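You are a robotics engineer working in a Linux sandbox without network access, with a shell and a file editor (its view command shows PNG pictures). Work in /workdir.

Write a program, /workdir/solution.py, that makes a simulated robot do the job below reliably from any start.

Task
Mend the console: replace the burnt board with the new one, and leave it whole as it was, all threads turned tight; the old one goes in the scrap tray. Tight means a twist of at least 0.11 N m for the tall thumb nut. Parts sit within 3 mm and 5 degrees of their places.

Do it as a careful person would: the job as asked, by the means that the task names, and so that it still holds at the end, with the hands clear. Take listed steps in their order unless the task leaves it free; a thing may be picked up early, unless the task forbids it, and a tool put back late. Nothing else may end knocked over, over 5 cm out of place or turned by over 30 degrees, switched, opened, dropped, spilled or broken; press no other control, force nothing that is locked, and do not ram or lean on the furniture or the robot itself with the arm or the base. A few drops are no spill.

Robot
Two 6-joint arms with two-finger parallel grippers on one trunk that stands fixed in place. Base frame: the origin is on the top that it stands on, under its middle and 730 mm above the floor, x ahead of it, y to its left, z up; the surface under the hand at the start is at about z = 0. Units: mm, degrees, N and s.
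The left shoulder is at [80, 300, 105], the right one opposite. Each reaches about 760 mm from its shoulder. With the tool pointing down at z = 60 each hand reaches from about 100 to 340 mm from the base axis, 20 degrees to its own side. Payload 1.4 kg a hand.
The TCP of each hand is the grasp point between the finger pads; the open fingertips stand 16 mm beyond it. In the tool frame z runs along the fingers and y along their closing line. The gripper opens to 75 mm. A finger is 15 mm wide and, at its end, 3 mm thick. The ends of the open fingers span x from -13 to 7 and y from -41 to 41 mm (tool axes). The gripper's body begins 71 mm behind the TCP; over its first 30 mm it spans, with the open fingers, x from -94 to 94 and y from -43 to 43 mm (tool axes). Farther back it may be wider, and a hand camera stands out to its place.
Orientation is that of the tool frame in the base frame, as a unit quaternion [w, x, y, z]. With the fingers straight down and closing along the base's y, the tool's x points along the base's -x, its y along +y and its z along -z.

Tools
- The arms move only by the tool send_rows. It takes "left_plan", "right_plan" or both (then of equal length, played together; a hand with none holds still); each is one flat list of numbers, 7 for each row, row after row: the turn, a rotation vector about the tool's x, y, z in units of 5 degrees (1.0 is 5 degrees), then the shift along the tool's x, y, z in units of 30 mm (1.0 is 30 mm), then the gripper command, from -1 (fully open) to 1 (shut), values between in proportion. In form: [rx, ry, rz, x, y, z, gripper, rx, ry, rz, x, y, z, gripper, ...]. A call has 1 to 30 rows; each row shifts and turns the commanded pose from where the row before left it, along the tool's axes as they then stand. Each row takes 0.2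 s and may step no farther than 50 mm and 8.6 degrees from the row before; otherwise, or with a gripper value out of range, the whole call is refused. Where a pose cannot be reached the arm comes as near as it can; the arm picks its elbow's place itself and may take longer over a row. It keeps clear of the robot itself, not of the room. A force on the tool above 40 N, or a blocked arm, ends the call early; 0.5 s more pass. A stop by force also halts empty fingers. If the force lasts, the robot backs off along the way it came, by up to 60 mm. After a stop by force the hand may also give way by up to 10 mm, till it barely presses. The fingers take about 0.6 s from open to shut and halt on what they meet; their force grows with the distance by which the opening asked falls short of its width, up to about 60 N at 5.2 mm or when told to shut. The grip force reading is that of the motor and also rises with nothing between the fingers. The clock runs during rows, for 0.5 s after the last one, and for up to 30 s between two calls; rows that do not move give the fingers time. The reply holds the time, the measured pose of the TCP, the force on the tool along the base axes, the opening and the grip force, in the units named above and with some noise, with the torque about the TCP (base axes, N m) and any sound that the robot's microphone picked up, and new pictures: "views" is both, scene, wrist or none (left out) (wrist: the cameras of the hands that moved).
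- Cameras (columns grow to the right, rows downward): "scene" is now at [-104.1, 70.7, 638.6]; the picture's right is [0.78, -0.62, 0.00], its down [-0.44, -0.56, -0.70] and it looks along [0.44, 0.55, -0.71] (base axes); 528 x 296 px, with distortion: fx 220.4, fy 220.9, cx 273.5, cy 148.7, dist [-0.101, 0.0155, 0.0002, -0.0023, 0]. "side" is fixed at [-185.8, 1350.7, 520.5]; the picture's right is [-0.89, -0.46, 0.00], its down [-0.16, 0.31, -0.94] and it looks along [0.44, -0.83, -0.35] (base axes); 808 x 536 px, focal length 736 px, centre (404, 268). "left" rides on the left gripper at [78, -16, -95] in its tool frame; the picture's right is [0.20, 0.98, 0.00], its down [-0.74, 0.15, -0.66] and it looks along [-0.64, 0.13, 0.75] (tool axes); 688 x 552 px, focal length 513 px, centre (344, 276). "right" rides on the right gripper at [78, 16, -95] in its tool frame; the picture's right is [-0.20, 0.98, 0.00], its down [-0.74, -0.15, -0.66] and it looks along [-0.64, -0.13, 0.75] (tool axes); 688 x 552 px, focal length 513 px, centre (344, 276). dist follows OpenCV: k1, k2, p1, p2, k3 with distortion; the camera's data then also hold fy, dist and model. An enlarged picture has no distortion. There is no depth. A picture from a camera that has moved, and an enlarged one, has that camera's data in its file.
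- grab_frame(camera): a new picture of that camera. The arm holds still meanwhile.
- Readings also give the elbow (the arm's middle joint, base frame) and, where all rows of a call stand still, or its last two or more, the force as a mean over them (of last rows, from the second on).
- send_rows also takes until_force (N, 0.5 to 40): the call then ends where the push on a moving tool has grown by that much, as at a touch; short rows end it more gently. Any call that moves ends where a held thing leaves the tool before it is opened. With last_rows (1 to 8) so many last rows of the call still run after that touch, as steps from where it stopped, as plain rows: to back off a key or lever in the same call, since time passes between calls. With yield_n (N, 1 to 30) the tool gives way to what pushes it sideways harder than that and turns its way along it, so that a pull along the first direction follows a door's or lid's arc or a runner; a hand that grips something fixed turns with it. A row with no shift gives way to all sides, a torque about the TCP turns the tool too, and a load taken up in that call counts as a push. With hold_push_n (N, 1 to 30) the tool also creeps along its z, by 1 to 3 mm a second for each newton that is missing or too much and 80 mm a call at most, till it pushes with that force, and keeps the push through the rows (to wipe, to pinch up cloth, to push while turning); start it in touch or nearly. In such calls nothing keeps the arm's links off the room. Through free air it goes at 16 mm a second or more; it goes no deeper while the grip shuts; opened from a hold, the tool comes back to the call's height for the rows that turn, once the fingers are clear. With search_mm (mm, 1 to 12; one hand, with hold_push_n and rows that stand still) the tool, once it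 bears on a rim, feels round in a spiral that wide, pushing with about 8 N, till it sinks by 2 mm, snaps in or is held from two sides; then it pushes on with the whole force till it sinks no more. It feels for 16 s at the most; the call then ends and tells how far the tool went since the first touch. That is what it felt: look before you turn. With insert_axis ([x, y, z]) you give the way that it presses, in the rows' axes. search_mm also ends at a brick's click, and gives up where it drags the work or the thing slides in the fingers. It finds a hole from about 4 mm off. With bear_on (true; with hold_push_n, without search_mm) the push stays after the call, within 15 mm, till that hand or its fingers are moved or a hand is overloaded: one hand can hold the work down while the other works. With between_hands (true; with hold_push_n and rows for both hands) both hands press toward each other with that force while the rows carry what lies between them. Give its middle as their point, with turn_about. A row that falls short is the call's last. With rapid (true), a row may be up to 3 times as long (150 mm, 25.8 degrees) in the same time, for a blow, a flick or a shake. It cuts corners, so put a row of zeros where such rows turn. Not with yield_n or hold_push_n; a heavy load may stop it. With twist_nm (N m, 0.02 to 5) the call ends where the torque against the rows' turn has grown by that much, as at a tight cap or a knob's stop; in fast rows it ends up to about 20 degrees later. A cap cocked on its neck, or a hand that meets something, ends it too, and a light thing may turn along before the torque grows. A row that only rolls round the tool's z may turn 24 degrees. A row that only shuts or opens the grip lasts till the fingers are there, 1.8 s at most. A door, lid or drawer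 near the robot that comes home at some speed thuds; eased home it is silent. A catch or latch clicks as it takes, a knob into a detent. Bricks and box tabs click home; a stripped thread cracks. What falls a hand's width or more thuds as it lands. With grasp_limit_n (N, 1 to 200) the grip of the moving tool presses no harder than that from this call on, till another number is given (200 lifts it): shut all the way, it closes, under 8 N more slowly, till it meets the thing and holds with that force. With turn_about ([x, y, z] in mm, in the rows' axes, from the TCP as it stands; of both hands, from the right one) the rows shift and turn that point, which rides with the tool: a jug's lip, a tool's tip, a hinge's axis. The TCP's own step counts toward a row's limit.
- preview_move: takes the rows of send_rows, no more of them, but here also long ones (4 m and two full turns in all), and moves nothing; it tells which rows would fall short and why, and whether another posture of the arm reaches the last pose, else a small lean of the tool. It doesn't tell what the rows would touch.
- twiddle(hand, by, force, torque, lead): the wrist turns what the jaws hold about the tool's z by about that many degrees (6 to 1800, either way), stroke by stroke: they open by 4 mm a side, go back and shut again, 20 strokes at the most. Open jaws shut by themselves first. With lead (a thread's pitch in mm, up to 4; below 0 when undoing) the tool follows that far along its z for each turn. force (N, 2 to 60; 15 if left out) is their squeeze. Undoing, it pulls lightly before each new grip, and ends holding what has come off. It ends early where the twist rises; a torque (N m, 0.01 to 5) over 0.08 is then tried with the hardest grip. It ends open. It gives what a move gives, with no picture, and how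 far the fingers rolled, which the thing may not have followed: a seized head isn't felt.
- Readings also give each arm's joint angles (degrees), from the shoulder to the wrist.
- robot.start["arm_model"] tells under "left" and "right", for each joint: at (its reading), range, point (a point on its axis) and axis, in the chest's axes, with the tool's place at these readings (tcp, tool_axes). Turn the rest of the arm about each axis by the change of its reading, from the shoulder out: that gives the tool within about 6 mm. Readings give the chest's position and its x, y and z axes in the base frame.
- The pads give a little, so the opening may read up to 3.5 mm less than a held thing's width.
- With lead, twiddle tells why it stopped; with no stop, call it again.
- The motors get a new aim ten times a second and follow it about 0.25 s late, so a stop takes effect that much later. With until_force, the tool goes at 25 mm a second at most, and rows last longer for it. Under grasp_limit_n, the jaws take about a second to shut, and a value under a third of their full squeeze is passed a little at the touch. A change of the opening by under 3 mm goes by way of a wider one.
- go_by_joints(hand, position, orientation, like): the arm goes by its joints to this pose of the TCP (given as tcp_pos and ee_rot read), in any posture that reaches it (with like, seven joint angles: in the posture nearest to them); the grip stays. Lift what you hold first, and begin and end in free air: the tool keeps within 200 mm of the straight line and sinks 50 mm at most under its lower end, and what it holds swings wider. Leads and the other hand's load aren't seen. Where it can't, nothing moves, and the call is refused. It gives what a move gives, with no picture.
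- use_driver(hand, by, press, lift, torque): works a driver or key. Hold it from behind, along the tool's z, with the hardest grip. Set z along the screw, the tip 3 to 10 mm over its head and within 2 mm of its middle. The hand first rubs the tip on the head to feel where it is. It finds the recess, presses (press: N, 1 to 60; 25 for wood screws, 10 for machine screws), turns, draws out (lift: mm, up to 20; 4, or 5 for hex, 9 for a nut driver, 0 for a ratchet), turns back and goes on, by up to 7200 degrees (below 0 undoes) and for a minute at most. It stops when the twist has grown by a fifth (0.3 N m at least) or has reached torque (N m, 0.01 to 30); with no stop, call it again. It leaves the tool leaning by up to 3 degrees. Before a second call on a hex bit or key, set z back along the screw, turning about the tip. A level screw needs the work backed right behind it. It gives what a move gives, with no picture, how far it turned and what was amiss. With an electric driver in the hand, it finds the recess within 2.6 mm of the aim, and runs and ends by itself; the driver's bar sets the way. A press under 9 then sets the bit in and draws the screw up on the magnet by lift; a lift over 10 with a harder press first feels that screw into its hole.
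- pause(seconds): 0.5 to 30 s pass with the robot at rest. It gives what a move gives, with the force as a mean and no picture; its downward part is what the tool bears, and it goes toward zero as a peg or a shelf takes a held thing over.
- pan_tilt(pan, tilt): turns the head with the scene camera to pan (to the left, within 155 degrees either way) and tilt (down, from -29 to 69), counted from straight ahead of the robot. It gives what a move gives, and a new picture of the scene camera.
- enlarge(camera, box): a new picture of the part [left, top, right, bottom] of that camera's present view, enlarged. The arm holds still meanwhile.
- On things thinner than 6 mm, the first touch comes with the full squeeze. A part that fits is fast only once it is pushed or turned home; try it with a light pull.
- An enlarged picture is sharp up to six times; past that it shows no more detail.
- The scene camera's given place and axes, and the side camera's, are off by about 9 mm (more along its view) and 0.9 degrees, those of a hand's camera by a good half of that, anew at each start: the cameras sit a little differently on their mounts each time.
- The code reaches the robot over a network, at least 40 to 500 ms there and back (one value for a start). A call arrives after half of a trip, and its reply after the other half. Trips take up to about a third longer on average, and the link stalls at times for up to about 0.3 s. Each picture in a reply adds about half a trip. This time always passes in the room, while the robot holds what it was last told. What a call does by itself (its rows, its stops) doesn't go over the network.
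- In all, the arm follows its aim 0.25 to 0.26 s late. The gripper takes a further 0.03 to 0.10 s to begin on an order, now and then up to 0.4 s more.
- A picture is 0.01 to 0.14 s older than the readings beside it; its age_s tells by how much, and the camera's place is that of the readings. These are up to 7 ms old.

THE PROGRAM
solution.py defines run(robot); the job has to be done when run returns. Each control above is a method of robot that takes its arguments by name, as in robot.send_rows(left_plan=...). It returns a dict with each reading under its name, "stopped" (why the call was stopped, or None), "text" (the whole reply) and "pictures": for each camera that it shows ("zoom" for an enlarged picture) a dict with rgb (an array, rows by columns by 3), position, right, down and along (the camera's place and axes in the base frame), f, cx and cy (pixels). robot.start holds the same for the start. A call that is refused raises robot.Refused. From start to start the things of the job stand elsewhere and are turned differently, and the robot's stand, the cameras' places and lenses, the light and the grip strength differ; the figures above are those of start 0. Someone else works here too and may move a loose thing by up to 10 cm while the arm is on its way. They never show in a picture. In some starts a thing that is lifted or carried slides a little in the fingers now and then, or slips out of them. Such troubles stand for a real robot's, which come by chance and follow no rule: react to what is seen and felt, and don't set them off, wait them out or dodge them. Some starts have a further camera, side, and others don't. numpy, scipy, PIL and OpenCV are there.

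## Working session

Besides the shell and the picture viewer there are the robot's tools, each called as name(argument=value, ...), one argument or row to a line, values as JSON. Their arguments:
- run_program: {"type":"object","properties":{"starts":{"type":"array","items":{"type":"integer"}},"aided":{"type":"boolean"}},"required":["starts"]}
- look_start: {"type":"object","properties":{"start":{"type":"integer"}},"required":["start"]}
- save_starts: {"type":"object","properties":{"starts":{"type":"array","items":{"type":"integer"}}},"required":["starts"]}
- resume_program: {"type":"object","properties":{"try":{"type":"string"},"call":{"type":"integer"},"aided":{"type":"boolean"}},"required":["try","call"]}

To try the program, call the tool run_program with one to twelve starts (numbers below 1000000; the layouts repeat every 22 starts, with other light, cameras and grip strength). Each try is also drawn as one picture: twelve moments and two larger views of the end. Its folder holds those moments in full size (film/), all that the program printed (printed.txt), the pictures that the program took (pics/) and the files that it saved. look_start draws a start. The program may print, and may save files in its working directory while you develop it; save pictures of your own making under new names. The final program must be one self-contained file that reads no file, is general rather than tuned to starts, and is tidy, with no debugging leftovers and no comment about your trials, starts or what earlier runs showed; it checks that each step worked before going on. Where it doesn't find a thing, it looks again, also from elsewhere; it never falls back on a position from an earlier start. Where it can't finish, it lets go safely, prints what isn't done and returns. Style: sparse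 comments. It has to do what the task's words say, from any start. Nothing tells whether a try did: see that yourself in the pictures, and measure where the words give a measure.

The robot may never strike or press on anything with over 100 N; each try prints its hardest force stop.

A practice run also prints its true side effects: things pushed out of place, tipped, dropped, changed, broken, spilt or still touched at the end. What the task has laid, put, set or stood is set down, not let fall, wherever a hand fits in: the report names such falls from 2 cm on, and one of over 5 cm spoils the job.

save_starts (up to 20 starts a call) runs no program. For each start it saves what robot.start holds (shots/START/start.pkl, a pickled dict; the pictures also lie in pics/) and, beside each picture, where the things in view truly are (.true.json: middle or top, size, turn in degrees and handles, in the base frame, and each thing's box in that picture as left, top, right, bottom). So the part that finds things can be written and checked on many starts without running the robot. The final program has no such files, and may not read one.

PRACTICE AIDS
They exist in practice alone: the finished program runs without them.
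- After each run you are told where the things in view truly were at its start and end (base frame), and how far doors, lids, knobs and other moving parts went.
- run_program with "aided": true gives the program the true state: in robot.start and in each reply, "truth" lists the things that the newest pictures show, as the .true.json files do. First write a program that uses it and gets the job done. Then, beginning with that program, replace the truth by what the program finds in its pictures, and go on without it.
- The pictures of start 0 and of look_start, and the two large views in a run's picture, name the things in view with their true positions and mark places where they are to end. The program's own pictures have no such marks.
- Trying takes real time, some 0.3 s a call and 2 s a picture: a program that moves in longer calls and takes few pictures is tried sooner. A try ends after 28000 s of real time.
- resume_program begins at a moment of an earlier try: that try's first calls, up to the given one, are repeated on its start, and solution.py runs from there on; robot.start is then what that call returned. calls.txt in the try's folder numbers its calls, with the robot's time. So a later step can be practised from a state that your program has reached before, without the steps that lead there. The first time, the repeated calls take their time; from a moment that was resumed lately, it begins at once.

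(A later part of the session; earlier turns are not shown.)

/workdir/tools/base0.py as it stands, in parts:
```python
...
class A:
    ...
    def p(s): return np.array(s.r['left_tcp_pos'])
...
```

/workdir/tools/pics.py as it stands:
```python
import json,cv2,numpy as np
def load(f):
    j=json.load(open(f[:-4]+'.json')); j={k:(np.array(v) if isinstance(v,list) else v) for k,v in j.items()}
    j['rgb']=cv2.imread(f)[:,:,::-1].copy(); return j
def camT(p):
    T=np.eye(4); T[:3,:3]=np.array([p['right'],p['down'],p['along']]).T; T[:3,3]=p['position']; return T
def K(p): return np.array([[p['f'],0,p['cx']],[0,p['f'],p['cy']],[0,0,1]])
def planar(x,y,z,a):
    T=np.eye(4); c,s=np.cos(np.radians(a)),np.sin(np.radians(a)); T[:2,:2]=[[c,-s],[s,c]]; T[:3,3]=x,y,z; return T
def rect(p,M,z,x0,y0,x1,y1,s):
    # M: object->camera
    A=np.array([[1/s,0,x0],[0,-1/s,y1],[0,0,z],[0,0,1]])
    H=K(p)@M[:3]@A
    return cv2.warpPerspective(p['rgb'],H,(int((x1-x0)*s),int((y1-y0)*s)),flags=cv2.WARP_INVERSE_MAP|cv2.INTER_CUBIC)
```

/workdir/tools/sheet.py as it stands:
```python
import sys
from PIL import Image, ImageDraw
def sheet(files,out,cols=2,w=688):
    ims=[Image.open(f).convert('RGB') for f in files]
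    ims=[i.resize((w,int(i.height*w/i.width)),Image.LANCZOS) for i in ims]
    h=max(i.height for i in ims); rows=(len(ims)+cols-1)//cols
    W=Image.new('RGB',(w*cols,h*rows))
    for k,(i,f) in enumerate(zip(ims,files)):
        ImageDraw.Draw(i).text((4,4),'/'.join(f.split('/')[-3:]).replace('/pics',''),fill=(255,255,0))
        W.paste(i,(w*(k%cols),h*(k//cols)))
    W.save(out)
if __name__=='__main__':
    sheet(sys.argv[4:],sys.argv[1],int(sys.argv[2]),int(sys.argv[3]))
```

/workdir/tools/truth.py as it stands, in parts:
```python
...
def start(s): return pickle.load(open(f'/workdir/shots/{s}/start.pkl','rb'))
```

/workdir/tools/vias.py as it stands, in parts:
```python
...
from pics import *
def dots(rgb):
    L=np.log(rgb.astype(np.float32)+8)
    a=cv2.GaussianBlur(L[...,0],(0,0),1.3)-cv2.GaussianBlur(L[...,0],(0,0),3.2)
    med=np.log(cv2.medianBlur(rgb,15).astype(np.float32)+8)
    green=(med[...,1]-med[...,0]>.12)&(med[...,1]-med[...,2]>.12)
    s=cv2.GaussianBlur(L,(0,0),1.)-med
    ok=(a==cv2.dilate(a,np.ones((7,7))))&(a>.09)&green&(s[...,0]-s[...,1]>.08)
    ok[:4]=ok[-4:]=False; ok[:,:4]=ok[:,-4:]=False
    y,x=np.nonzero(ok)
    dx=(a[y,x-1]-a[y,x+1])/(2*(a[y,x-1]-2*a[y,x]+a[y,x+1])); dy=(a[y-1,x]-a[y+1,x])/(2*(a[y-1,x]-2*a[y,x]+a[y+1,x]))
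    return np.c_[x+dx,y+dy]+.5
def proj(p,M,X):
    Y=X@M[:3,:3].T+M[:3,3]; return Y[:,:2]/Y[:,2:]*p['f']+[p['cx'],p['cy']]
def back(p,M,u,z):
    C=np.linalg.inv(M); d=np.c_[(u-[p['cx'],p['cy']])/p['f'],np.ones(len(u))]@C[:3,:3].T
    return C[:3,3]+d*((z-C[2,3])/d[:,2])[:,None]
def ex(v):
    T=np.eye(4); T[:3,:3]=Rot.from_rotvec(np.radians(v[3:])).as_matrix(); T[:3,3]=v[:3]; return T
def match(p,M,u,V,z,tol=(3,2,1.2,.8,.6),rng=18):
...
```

View /workdir/view/a.png

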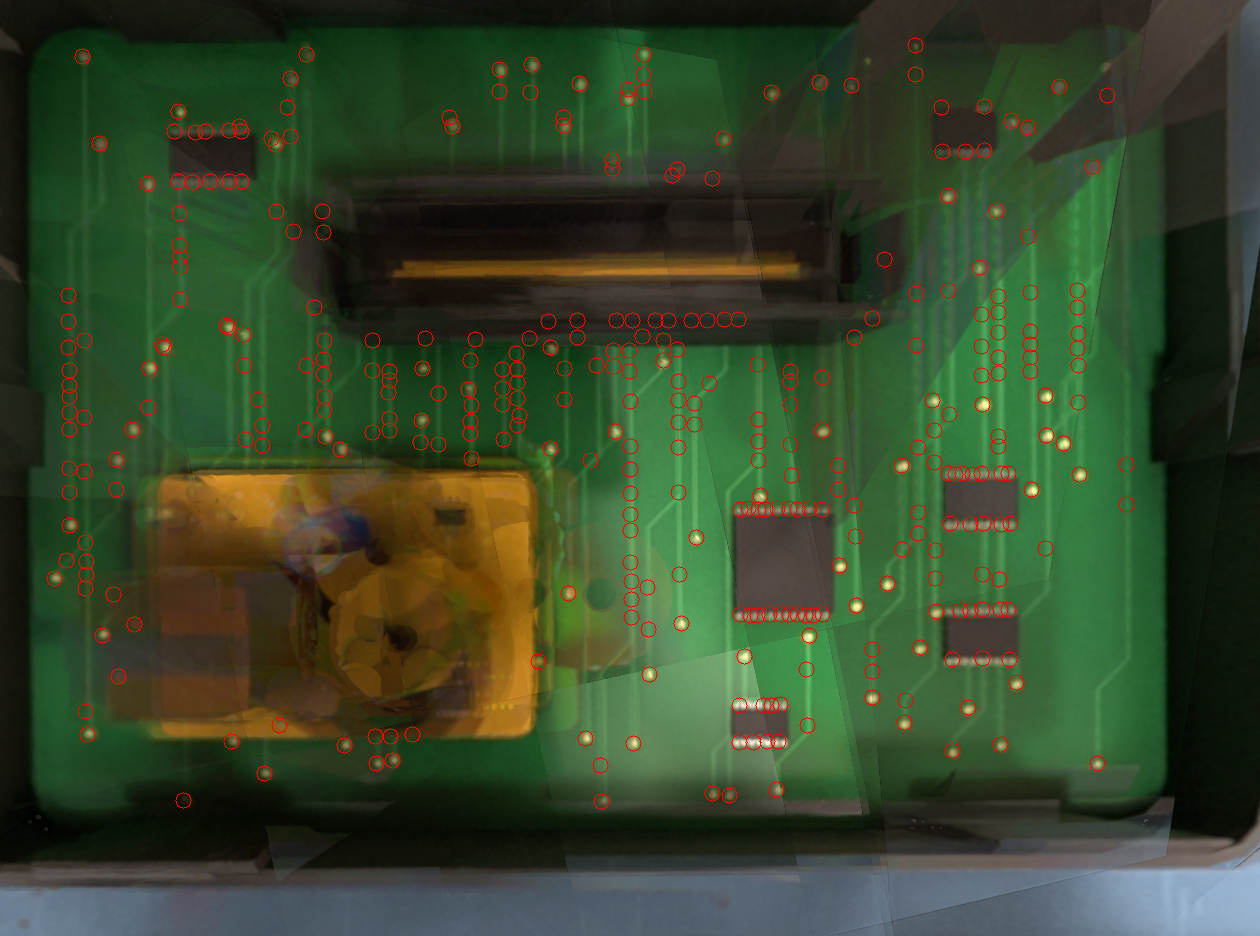

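```bash
cd /workdir; mkdir -p src; cat > src/00_geo.py <<'E'
import cv2
import numpy as np
from scipy.ndimage import map_coordinates
from scipy.spatial import ConvexHull, cKDTree
from scipy.spatial.transform import Rotation

inv = np.linalg.inv
norm = np.linalg.norm
DOWN = np.diag([-1.0, 1.0, -1.0, 1.0])


def twist(v):
    """Transform from a shift (mm) and a rotation vector (degrees)."""
    T = np.eye(4)
    T[:3, :3] = Rotation.from_rotvec(np.radians(v[3:])).as_matrix()
    T[:3, 3] = v[:3]
    return T


def untwist(T):
    return np.r_[T[:3, 3], np.degrees(Rotation.from_matrix(T[:3, :3]).as_rotvec())]


def at(x=0.0, y=0.0, z=0.0, yaw=0.0):
    return twist(np.array([x, y, z, 0, 0, yaw], float))


def apply(T, points):
    return np.asarray(points, float) @ T[:3, :3].T + T[:3, 3]


def gap_between(A, B):
    """Shift and turn, in base axes, that lead from pose A to pose B."""
    return np.r_[B[:3, 3] - A[:3, 3], untwist(B @ inv(A))[3:]]


def yaw_of(T):
    return np.degrees(np.arctan2(T[1, 0], T[0, 0]))


def tilt_of(T):
    return np.degrees(np.arccos(np.clip(T[2, 2], -1, 1)))


def wrap(angle):
    return (angle + 180) % 360 - 180
E
cat > tools/arm0.py <<'E'
JOINTS = [0, 1, 3, 4, 5, 6]
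FRICTION = np.array([0.35, 1.15, -0.9, 0.75, 0.7, -0.55])
class Arm:
    def __init__(self, robot, hand):
        self.robot, self.hand = robot, hand
        model = robot.start['arm_model'][hand]
        chest = np.array(robot.start['chest position'])
        self.zero = np.array(model['at'])[JOINTS]
        self.limits = np.array(model['range'])[JOINTS].T + [[1.0], [-1.0]]
        self.points = np.array(model['point'])[JOINTS] + chest
        axes = np.array(model['axis'])[JOINTS]
        self.axes = axes / norm(axes, axis=1)[:, None]
        self.tool = np.eye(4)
        self.tool[:3, :3] = Rotation.from_matrix(np.array(model['tool_axes']).T).as_matrix()
        self.tool[:3, 3] = model['tcp'] + chest
        self.opening = 75.0; self.log=[]
        self.note(robot.start)
        self.aim = self.q.copy()
    def fk(self, q, jacobian=False):
        T, axes, points = np.eye(4), [], []
        turns = Rotation.from_rotvec(self.axes * np.radians(q - self.zero)[:, None]).as_matrix()
        for point, axis, turn in zip(self.points, self.axes, turns):
            axes.append(T[:3, :3] @ axis)
            points.append(apply(T, point))
            step = np.eye(4)
            step[:3, :3], step[:3, 3] = turn, point - turn @ point
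            T = T @ step
        T = T @ self.tool
        if jacobian:
            return T, np.c_[np.radians(np.cross(axes, T[:3, 3] - np.array(points))), axes].T
        return T
    def ik(self, T, seed):
        q, weight = np.clip(seed, *self.limits), np.array([1, 1, 1, .3, .3, .3])
        for _ in range(40):
            now, J = self.fk(q, True)
            J, error = J * weight[:, None], gap_between(now, T) * weight
            free = np.ones(6, bool)
            for _ in range(2):
                step = np.linalg.solve((J * free).T @ (J * free) + 1e-3 * np.eye(6), (J * free).T @ error)
                free &= ~(((q <= self.limits[0]) & (step < 0)) | ((q >= self.limits[1]) & (step > 0)))
            q = np.clip(q + step * min(1, 15 / max(abs(step).max(), 1e-9)), *self.limits)
            if abs(step).max() < 0.003: break
        return q
    def posture(self, T):
        d = T[:2, 3] - self.points[0, :2]
        bearing = np.degrees(np.arctan2(d[1], d[0]))
        roll = wrap(yaw_of(T @ DOWN) - bearing)
        return self.ik(T, np.array([bearing * self.axes[0, 2], 15, 95, 65, 90, roll * np.sign(self.axes[5, 2])]))
    def note(self, reply):
        self.reply = reply
        w, x, y, z = reply[self.hand + '_ee_rot']
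        T = np.eye(4)
        T[:3, :3], T[:3, 3] = Rotation.from_quat([x, y, z, w]).as_matrix(), reply[self.hand + '_tcp_pos']
        q = np.array(reply[self.hand + '_joint angles'])[JOINTS]
        now, J = self.fk(q, True)
        self.q = q + np.linalg.solve(J.T @ J + 0.3 * np.eye(6), J.T @ gap_between(now, T))
        self.T=T
        self.gap = reply[self.hand + '_finger_gap']
        return reply
    def play(self, path, views='none', **options):
        path = list(path)
        while path:
            rows = []
            for q in path[:30]:
                step = untwist(inv(self.fk(self.aim)) @ self.fk(q))
                rows += [*step[3:] / 5, *step[:3] / 30, 1 - self.opening / 37.5]
                self.aim = q
            path = path[30:]
            r=self.note(self.robot.send_rows(**{self.hand + '_plan': [float(v) for v in rows]}, views='none' if path else views, **options))
            self.log.append(dict({k:v for k,v in r.items() if k!='truth'},aim=self.aim.copy(),q=self.q.copy(),hand=self.hand))
            odd=[(k,v) for k,v in r.items() if not(k.startswith(('left_','right_','chest','head','left joints','right joints')) or k in('t','text','stopped','truth','pictures'))]
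            print(r['t'],self.T[:3,3],untwist(self.T@DOWN)[3:],'lag',self.q-self.aim,'F',r[self.hand+'_ft_force'],'gap',self.gap,odd)
    def line(self, q1, step=35, turn=7.5):
        q0 = self.aim
        A, B = self.fk(q0), self.fk(q1)
        swing = max(norm(gap_between(A, B)[3:]), abs(q1[5] - q0[5] + (q1[0] - q0[0]) * self.axes[0, 2] * np.sign(self.axes[5, 2])))
        n = int(np.ceil(max(1, norm(B[:3, 3] - A[:3, 3]) / step, swing / turn)))
        path = []
        for s in np.arange(1, n + 1) / n:
            q = q0 + s * (q1 - q0)
            T = self.fk(q)
            T[2, 3] = A[2, 3] + s * (B[2, 3] - A[2, 3])
            if norm(B[:2, 3] - A[:2, 3]) < 80: T[:2, 3] = A[:2, 3] + s * (B[:2, 3] - A[:2, 3])
            path.append(self.ik(T, q))
        return path
    def go(self, T, settle=False, step=35, still=1, **options):
        q = self.posture(T)
        path = self.line(q, step)
        if settle:
            for k, size in enumerate(np.linspace(1.8, 0.7, 16)):
                path.append(np.clip(q + (-1) ** (k // 2) * size * FRICTION, self.limits[0]-.8,self.limits[1]+.8))
        self.play(path + [q]*still, **options)
    def grip(self, opening, still=1, **options):
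        self.opening = opening
        self.play([self.aim]*still, **options)
import pickle
np.set_printoptions(precision=1,suppress=True,linewidth=200)
def tool(x,y,z,yaw=0): return at(x,y,z,yaw)@DOWN
E
cat src/00_geo.py tools/arm0.py > solution.py; cat >> solution.py <<'E'
def run(robot):
    a=Arm(robot,'left'); b=Arm(robot,'right')
    tr={t['name']:t for t in robot.start['truth'] if 'centre' in t and t['centre'][2]>-5}
    O=at(*tr['console base']['centre'][:2],0,tr['console base']['yaw'])
    N=at(*tr['new board']['centre'][:2],0,tr['new board']['yaw'])
    Y=at(*tr['scrap tray']['centre'][:2],0,tr['scrap tray']['yaw'])
    a.go(tool(397,294,140))
    for x,y,z,yaw in [(0,24,140,90),(0,0,160,60),(30,24,140,180),(-30,24,125,180),(-60,0,120,140),(60,0,120,40),(-20,24,125,5),(30,10,130,5)]:
        a.go(O@tool(x,y,z,yaw),still=3,views='wrist')
    a.go(tool(250,30,120,-55))
    for x,y,z,yaw in [(0,0,90,-55),(10,-10,60,-55),(0,0,50,0),(0,0,50,40),(0,0,50,-110),(0,0,50,-160)]:
        a.go(tool(N[0,3]+x,N[1,3]+y,z,yaw),still=3,views='wrist')
    a.go(tool(250,30,120,-55)); a.go(tool(230,440,120,40),still=3,views='wrist'); a.go(tool(260,450,90,100),still=3,views='wrist')
    a.go(tool(330,480,60,60),still=3)
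    for g in [75,60,45,30,15,0]: a.grip(g,still=3,views='wrist')
    b.go(tool(330,-280,150,20)); b.go(tool(270,20,130,70)); b.go(tool(270,30,70,70),still=3)
    for g in [75,60,45,30,15,0]: b.grip(g,still=3,views='wrist')
    b.go(tool(270,20,130,70)); b.go(tool(250,-300,140,0))
    robot.pan_tilt(pan=25,tilt=52); robot.enlarge(camera='scene',box=[130,50,400,202])
    a.opening=50; a.go(tool(330,480,135,60))
    a.go(O@tool(0,24,135,180)); a.go(O@tool(0,24,86,180),settle=True,step=15,views='wrist')
    a.grip(0,still=5,views='wrist',grasp_limit_n=40)
    a.go(O@tool(0,24,155,180),step=8,views='wrist'); a.go(tool(350,560,140,90)); a.go(tool(350,560,68,90),step=10,still=3,views='wrist'); a.grip(55,views='wrist'); a.go(tool(350,560,135,90),views='wrist')
    a.go(O@tool(0,24,135,180)); a.go(O@tool(0,24,73,180),settle=True,step=15,views='wrist')
    a.grip(0,still=5,views='wrist',grasp_limit_n=200)
    a.go(O@tool(0,24,135,180),step=8,views='wrist'); a.go(O@tool(0,-66,135,180),views='wrist');a.go(tool(60,60,135,0)); a.go(tool(60,60,36,0),step=10,still=3,views='wrist'); a.grip(75,views='wrist'); a.go(tool(60,60,135,0),views='wrist')
    a.go(O@tool(0,0,135,90))
    for x,y,z,yaw in [(0,10,150,90),(0,30,100,90),(40,0,110,180),(-30,0,100,180),(-60,-20,80,140),(60,0,90,40),(-20,0,100,5),(40,10,90,5),(-18,-28,70,20),(-18,-28,70,90),(-18,-28,70,170)]:
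        a.go(O@tool(x,y,z,yaw),settle=True,views='wrist')
    robot.enlarge(camera='scene',box=[130,50,400,202])
    pickle.dump(a.log+b.log,open('log.pkl','wb'))
E
```

```text
(no output)
```

run_program(
  starts=[4],
  aided=true,
)

```text
start 4: the program ran to its end; ended at 188 s after 71 calls; force stops 0; side effects: none; picture: runs/011_start4/film.png
truly, at the start (base frame, mm): console base middle [283.0, 226.0, 21.0], turned -123.0 degrees; new board middle [242.0, -22.0, 14.0], turned 22.0 degrees; top shell middle [283.0, 226.0, 47.0], turned -123.0 degrees; game cartridge middle [303.0, 213.0, 57.0], turned -123.0 degrees; scrap tray top [222.0, 438.0, 10.0], turned -174.0 degrees; project mat middle [315.0, 320.0, 6.0], turned -90.0 degrees; orange t-shirt middle [386.0, -167.0, 32.0], its own corners (two of the hem, then the upper outer ends) [[390.0, -246.0, 1.0], [382.0, -174.0, 1.0], [484.0, -118.0, 1.0], [309.0, -222.0, 1.0]], the middle of its top edge [408.0, -83.0, 5.0], 20% lying open; console leaflet middle [598.0, 333.0, 133.0], turned -91.0 degrees; scrap tray middle [222.0, 438.0, 17.0], turned -174.0 degrees
truly, at the end (base frame, mm): console base middle [283.0, 226.0, 21.0], turned -123.0 degrees; new board middle [242.0, -22.0, 14.0], turned 22.0 degrees; tall thumb nut middle [269.0, 256.0, 33.0], turned -123.0 degrees; top shell middle [60.0, 90.0, 17.0], turned -180.0 degrees; game cartridge middle [342.0, 563.0, 45.0], turned -90.0 degrees; burnt board middle [280.0, 273.0, 28.0], turned -123.0 degrees; scrap tray top [222.0, 438.0, 10.0], turned -174.0 degrees; project mat middle [315.0, 320.0, 6.0], turned -90.0 degrees; scrap tray middle [222.0, 438.0, 17.0], turned -174.0 degrees; orange t-shirt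 middle [386.0, -167.0, 32.0], its own corners (two of the hem, then the upper outer ends) [[390.0, -246.0, 1.0], [382.0, -174.0, 1.0], [484.0, -118.0, 1.0], [309.0, -222.0, 1.0]], the middle of its top edge [408.0, -83.0, 5.0], 20% lying open; console leaflet middle [598.0, 333.0, 133.0], turned -91.0 degrees
 0.2] F [-2.5, -2.8, -0.9] gap 55.3 []
107.3 [303.1 211.1 136.3] [ 0.2  1.2 56.6] lag [ 0.1  1.1 -1.2  1.2 -0.5 -0.3] F [2.6, 0.1, 0.2] gap 55.3 []
112.2 [301.8 213.3  72.6] [ 0.4  0.2 57.1] lag [0.  0.1 0.1 0.3 0.1 0.2] F [1.1, 0.1, -0.1] gap 55.3 []
114.1 [302.6 212.7  72.5] [ 0.   0.1 57.2] lag [ 0.   0.   0.1 -0.  -0.1  0.2] F [-0.6, -0.9, 0.1] gap 31.4 []
116.5 [302.2 212.9 125.5] [ 1.   1.3 57.1] lag [-0.   1.2  1.1 -0.7 -0.1  0.1] F [-0.8, 0.7, -2.3] gap 31.4 [('heard', 'pop')]
117.9 [232.8 258.5 139. ] [-0.2 -0.5 57.6] lag [ 1.   0.7 -1.4  0.3  0.1  1.6] F [1.2, -1.3, 0.0] gap 31.4 []
120.3 [ 64.3  73.3 130.7] [ 2.4 -1.4 -1. ] lag [-0.3 -0.6  1.3  1.4  1.8 -1.3] F [-0.4, 3.5, -2.4] gap 31.4 []
123.5 [57.8 67.5 45.3] [1.5 0.3 0.7] lag [ 0.1 -1.2 -1.1  3.8 -0.1  0.8] F [-1.1, 1.7, 4.8] gap 31.4 []
125.3 [58.7 68.1 45.5] [1.6 0.3 0.8] lag [-0.1 -1.2 -1.1  3.9 -0.   0.7] F [-0.8, -0.2, -0.4] gap 74.6 []
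126.7 [ 61.6  57.8 131. ] [0.3 0.1 0.7] lag [-0.3  0.8  0.2 -0.6 -0.   0.4] F [-0.4, 0.4, -1.9] gap 74.6 []
129.1 [275.6 227.1 135.7] [  0.6   0.1 -31.5] lag [ 0.4 -1.4  1.3  0.3  0.5  2. ] F [-1.8, 1.8, -1.1] gap 74.6 []
133.3 [289.8 220.4 149.6] [  0.    0.5 -32.9] lag [ 0.1  0.1  0.   0.3 -0.   0.2] F [1.4, -0.3, -0.2] gap 74.6 []
137.7 [306.1 210.1  99.6] [  0.    0.5 -32.9] lag [ 0.   0.   0.1  0.3 -0.   0.2] F [0.5, -0.2, -0.2] gap 74.6 []
144.3 [259.1 192.5 110.3] [ 0.4  0.1 56.9] lag [ 0.2 -0.1  0.   0.5  0.1  0.1] F [0.8, 0.0, 0.3] gap 74.6 []
148.9 [297.6 251.3 100.4] [ 0.2  0.2 57.2] lag [ 0.  -0.1  0.   0.4  0.1  0.2] F [0.2, -0.4, 0.1] gap 74.6 []
154.1 [297.4 287.2  81.4] [ 0.   0.2 17.2] lag [-0.  -0.2 -0.1  0.5 -0.   0.2] F [0.2, 0.0, 0.6] gap 74.6 []
160.7 [249.3 176.   91.2] [ -0.1   0.3 -82.9] lag [ 0.3  0.8 -0.9  1.   0.4 -0.2] F [1.4, -1.1, 0.9] gap 74.6 []
161.5 [249.3 176.2  91.2] [  0.    0.3 -82.9] lag [ 0.  -0.  -0.2  0.5 -0.   0.2] F [-0.8, 0.4, -0.8] gap 74.6 []
166.5 [291.8 243.5 100. ] [  -0.4    0.6 -117.8] lag [ 0.   0.1 -0.1  0.6 -0.   0.2] F [-0.1, -0.2, 0.4] gap 74.6 []
170.9 [267.9 187.   90.2] [  -0.3    0.6 -118.2] lag [ 0.2  0.1 -0.1  0.5 -0.1  0.1] F [0.7, 0.3, 0.3] gap 74.6 []
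175.5 [267.7 257.3  70.8] [  -0.3    0.3 -102.8] lag [-0.1 -0.1 -0.1  0.5 -0.1  0.1] F [0.9, 0.5, -0.6] gap 74.6 []
181.6 [268.4 256.9  71.5] [  0.    0.2 -32.9] lag [-0.1 -0.1 -0.2  0.5  0.   0. ] F [-1.0, -0.1, -0.1] gap 74.6 []
187.8 [268.6 256.8  72.3] [ 0.2  0.1 47.1] lag [-0.  -0.1 -0.4  0.7  0.1  0.1] F [0.6, -0.3, -1.0] gap 74.6 []
```

```bash
cd /workdir; P=runs/011_start4/pics; ls $P/*.png | xargs -n1 basename | tr '\n' ' '; python3 tools/sheet.py view/a.png 6 260 $(ls $P/*.png | tail -n +5 | head -30);  python3 tools/sheet.py view/b.png 6 260 $(ls $P/*.png | tail -n +35)
```

```text
000_left.png 000_right.png 000_scene.png 000_side.png 002_left.png 003_left.png 005_left.png 006_left.png 008_left.png 009_left.png 011_left.png 012_left.png 015_left.png 016_left.png 017_left.png 019_left.png 020_left.png 022_left.png 025_left.png 026_left.png 029_left.png 030_left.png 031_left.png 033_left.png 034_left.png 035_left.png 040_right.png 042_right.png 043_right.png 044_right.png 045_right.png 047_right.png 051_scene.png 052_zoom.png 055_left.png 057_left.png 058_left.png 061_left.png 063_left.png 064_left.png 067_left.png 068_left.png 070_left.png 071_left.png 074_left.png 075_left.png 076_left.png 079_left.png 080_left.png 082_left.png 083_left.png 085_left.png 088_left.png 089_left.png 090_left.png 092_left.png 093_left.png 095_left.png 096_zoom.png 
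```

View /workdir/view/a.png

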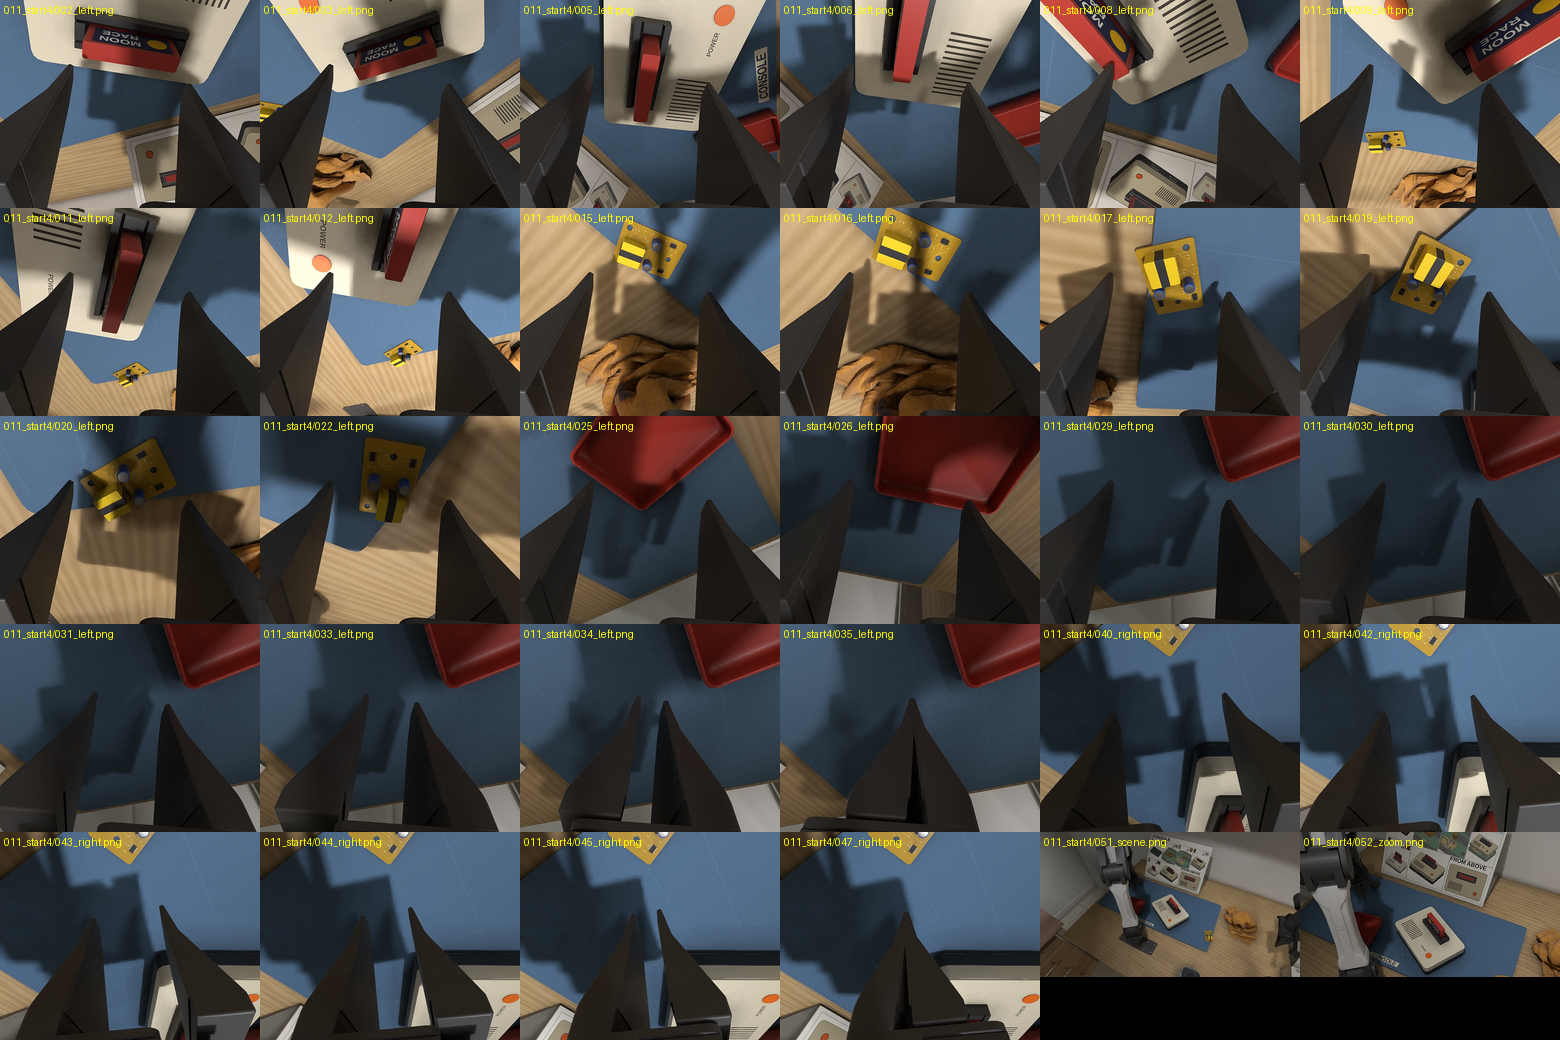

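View /workdir/view/b.png

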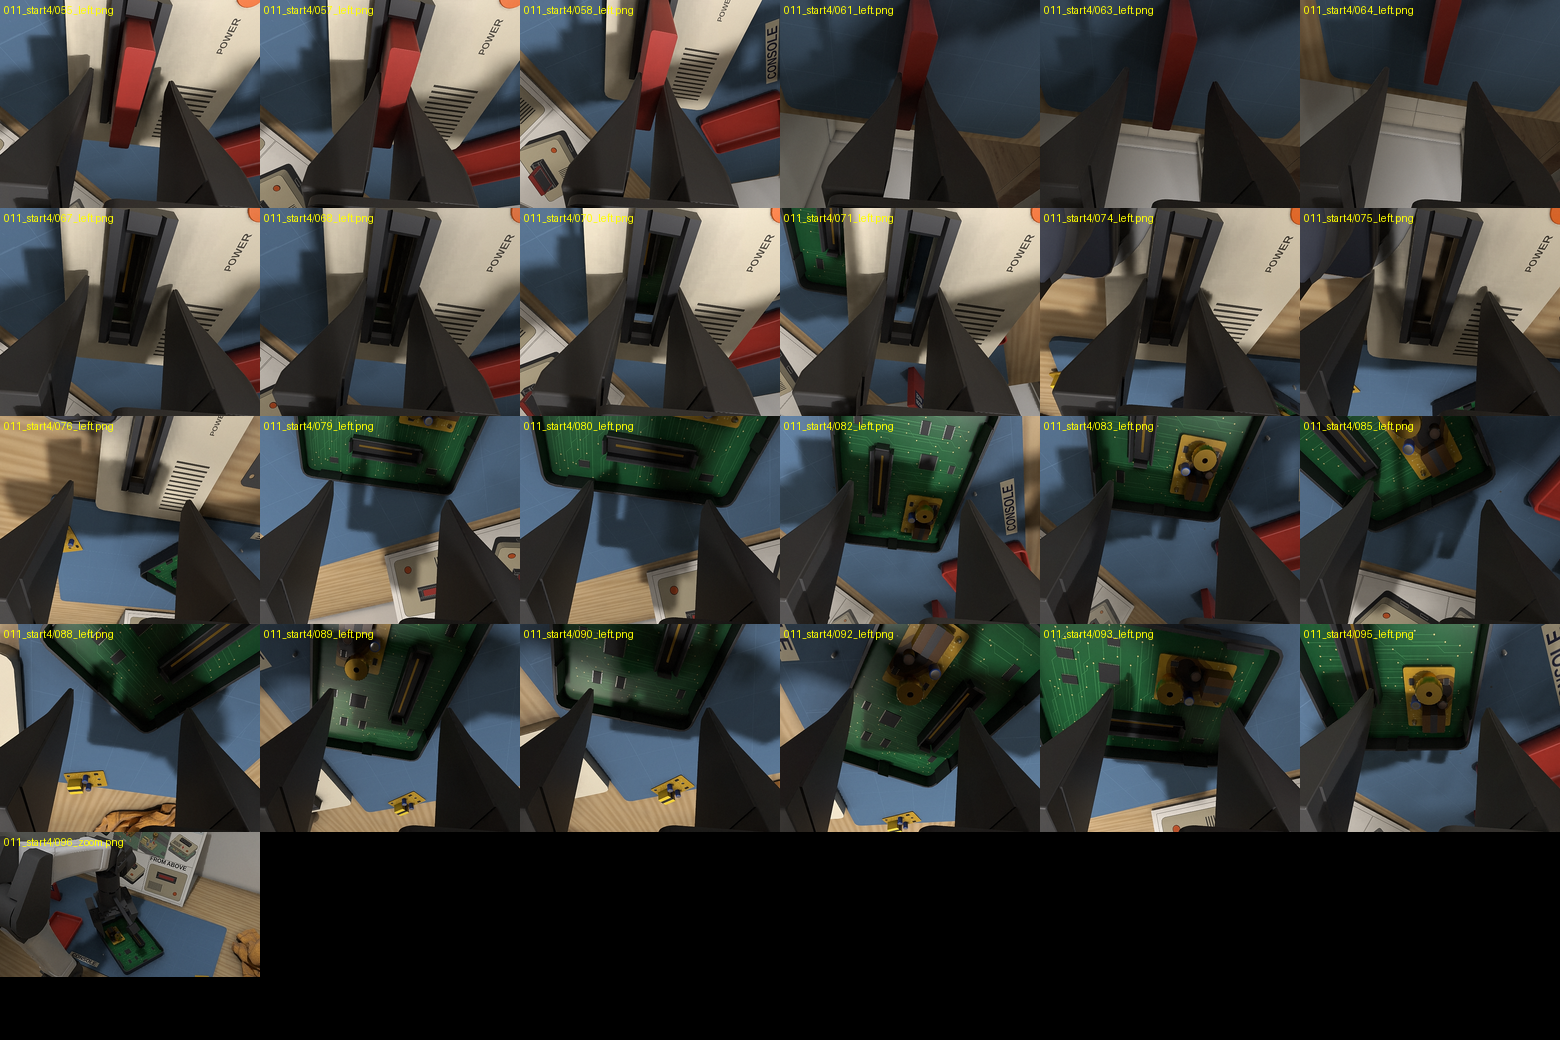

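```bash
cd /workdir; python3 - <<'E'
import re
s=open('tools/vias.py').read()
i=s.index('def dots'); j=s.index('def proj')
s=s[:i]+'''def dots(rgb):
    L=np.log(rgb.astype(np.float32)+12)
    g=cv2.GaussianBlur(L[...,0],(0,0),1.8)
    xx,yy,xy=[cv2.Sobel(g,-1,*o,ksize=3)/4 for o in((2,0),(0,2),(1,1))]
    a=-(xx+yy)/2-np.hypot((xx-yy)/2,xy)
    b=-(xx+yy)
    med=np.log(cv2.medianBlur(rgb,15).astype(np.float32)+12)
    green=(med[...,1]-med[...,0]>.05)&(med[...,1]-med[...,2]>.1)
    s=cv2.GaussianBlur(L,(0,0),1.)-med
    ok=(b==cv2.dilate(b,np.ones((5,5))))&(a>.012)&green&(s[...,0]-s[...,2]>.05)
    ok[:4]=ok[-4:]=False; ok[:,:4]=ok[:,-4:]=False
    y,x=np.nonzero(ok); a=b
    dx=(a[y,x-1]-a[y,x+1])/(2*(a[y,x-1]-2*a[y,x]+a[y,x+1])); dy=(a[y-1,x]-a[y+1,x])/(2*(a[y-1,x]-2*a[y,x]+a[y+1,x]))
    return np.c_[x+dx,y+dy]+.5
'''+s[j:]
open('tools/vias.py','w').write(s)
E
cat > tools/ba.py <<'E'
import sys,pickle; sys.path.insert(0,'/workdir/tools')
from vias import *
np.set_printoptions(precision=2,suppress=True,linewidth=160)
Z=10.
F=['runs/006_start0/pics/%03d_left.png'%i for i in(59,61,56,54,45,48,64,66,50)]+['runs/005_start0/pics/041_left.png','runs/007_start0/pics/081_left.png']
Os=[planar(401,313,6,-91)]*len(F)
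F+=['runs/011_start4/pics/%03d_left.png'%i for i in(79,80,82,83,85,88,89,90,92,93,95)]; Os+=[planar(283,226,6,-123)]*11
P=[load(f) for f in F]; U=[dots(p['rgb']) for p in P]; Ms=[np.linalg.inv(camT(p))@O for p,O in zip(P,Os)]; M0=list(Ms)
V=back(P[0],Ms[0],U[0],Z)
def ba(n,obs):
    nv=len(V)
    for it in range(5):
        H=np.eye(6*n+2*nv)*1e-4; g=np.zeros(len(H))
        for i,(j,u) in enumerate(obs):
            r=(proj(P[i],Ms[i],V[j])-u)
            A=np.stack([(proj(P[i],Ms[i]@ex(e*1e-3),V[j])-u-r)/1e-3 for e in np.eye(6)],2)
            w=1/(1+(r**2).sum(1)/.5**2)
            for a,rr,ww,jj in zip(A,r,w,j):
                Jm=np.c_[a,a[:,:2]]; idx=np.r_[6*i:6*i+6,6*n+2*jj,6*n+2*jj+1]
                H[np.ix_(idx,idx)]+=ww*Jm.T@Jm; g[idx]+=ww*Jm.T@rr
            E=np.linalg.inv(M0[i])@Ms[i]; e=np.r_[E[:3,3],np.degrees(Rot.from_matrix(E[:3,:3]).as_rotvec())]; W=np.array([1/400]*3+[1/36]*3)
            H[range(6*i,6*i+6),range(6*i,6*i+6)]+=W; g[6*i:6*i+6]+=W*e
        x=-np.linalg.solve(H,g)
        for i in range(n): Ms[i]=Ms[i]@ex(x[6*i:6*i+6])
        V[:,:2]+=x[6*n:].reshape(-1,2)
for n in range(2,len(P)+1):
  for rep in range(3 if n==len(P) else 1):
    obs=[]
    for i in range(n):
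        if i==n-1 and rep==0: Ms[i]=match(P[i],Ms[i],U[i],V,Z,tol=(3,2,1.5,1.2),rng=22)[0]
        d,j=cKDTree(V).query(back(P[i],Ms[i],U[i],Z)); k=d<1.2; obs.append((j[k],U[i][k]))
        if rep==2: print(F[i],len(U[i]),k.sum(),np.median(np.linalg.norm(proj(P[i],Ms[i],V[j[k]])-U[i][k],axis=1)).round(2))
    ba(n,obs)
  if n<len(P):
    for i in range(n):
      B=back(P[i],Ms[i],U[i],Z); d,_=cKDTree(V).query(B); V=np.r_[V,B[(d>1.3)&(abs(B[:,0])<95)&(abs(B[:,1])<70)]]
cnt=np.bincount(np.concatenate([o[0] for o in obs]),minlength=len(V)); V=V[cnt>=3]; print(len(V))
pickle.dump((F,Ms,V),open('view/ba.pkl','wb'))
A=np.array([rect(p,M,Z,-105,-78,105,78,5) for p,M in zip(P,Ms)],np.float32); A[A.sum(3)==0]=np.nan; im=np.nan_to_num(np.nanmedian(A,0)*1.8).clip(0,255).astype(np.uint8)
for v in V: cv2.circle(im,(int((v[0]+105)*5),int((78-v[1])*5)),8,(255,0,0))
cv2.imwrite('view/a.png',im[:,:,::-1])
E
export OMP_NUM_THREADS=1; time python3 tools/ba.py 2>&1 | grep -v Warn
```

```text
runs/006_start0/pics/059_left.png 96 96 0.11
runs/006_start0/pics/061_left.png 98 96 0.1
runs/006_start0/pics/056_left.png 95 95 0.1
runs/006_start0/pics/054_left.png 80 78 0.09
runs/006_start0/pics/045_left.png 70 70 0.08
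runs/006_start0/pics/048_left.png 52 52 0.1
runs/006_start0/pics/064_left.png 60 60 0.08
runs/006_start0/pics/066_left.png 55 55 0.09
runs/006_start0/pics/050_left.png 28 28 0.09
runs/005_start0/pics/041_left.png 100 97 0.09
runs/007_start0/pics/081_left.png 77 77 0.09
runs/011_start4/pics/079_left.png 70 68 0.07
runs/011_start4/pics/080_left.png 72 70 0.07
runs/011_start4/pics/082_left.png 123 121 0.15
runs/011_start4/pics/083_left.png 52 51 0.09
runs/011_start4/pics/085_left.png 53 51 0.06
runs/011_start4/pics/088_left.png 72 69 0.12
runs/011_start4/pics/089_left.png 98 96 0.1
runs/011_start4/pics/090_left.png 85 84 0.16
runs/011_start4/pics/092_left.png 111 110 0.1
runs/011_start4/pics/093_left.png 155 150 0.11
runs/011_start4/pics/095_left.png 62 54 0.07
151
real	0m9.202s
user	0m7.854s
sys	0m1.374s
```

View /workdir/view/a.png

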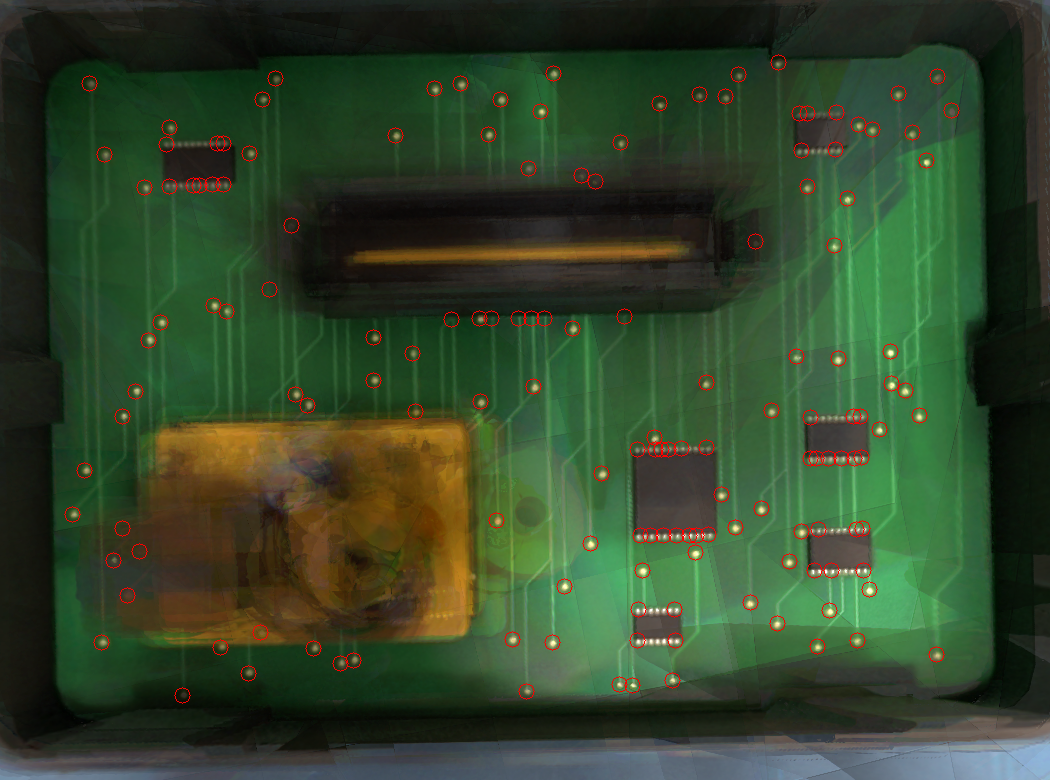

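```bash
cd /workdir; python3 - <<'E'
import sys,pickle; sys.path.insert(0,'/workdir/tools')
from vias import *
P='runs/011_start4/pics/'
def crop(f,b,s,g=1.): 
    im=cv2.imread(f)[b[1]:b[3],b[0]:b[2]]; return cv2.resize((255*(im/255.)**g).astype(np.uint8),None,fx=s,fy=s,interpolation=cv2.INTER_CUBIC)
a=crop(P+'067_left.png',(160,0,460,380),2,.6); b=crop(P+'019_left.png',(240,50,480,290),3.17); 
p=load(P+'005_left.png'); c=rect(p,np.linalg.inv(camT(p))@planar(283,226,6,-123),46,-105,-78,105,78,3.5)[:,:,::-1]
p=load(P+'017_left.png'); d=rect(p,np.linalg.inv(camT(p))@planar(242,-22,6,22),1.6,-42,-35,42,35,7.5)[:,:,::-1]
W=np.zeros((1310,1370,3),np.uint8); W[:760,:600]=a; W[:b.shape[0],600:600+b.shape[1]]=b; W[762:762+c.shape[0],:c.shape[1]]=c; W[762:762+d.shape[0],738:738+d.shape[1]]=d
cv2.imwrite('view/a.png',W)
E
```

```text
(no output)
```

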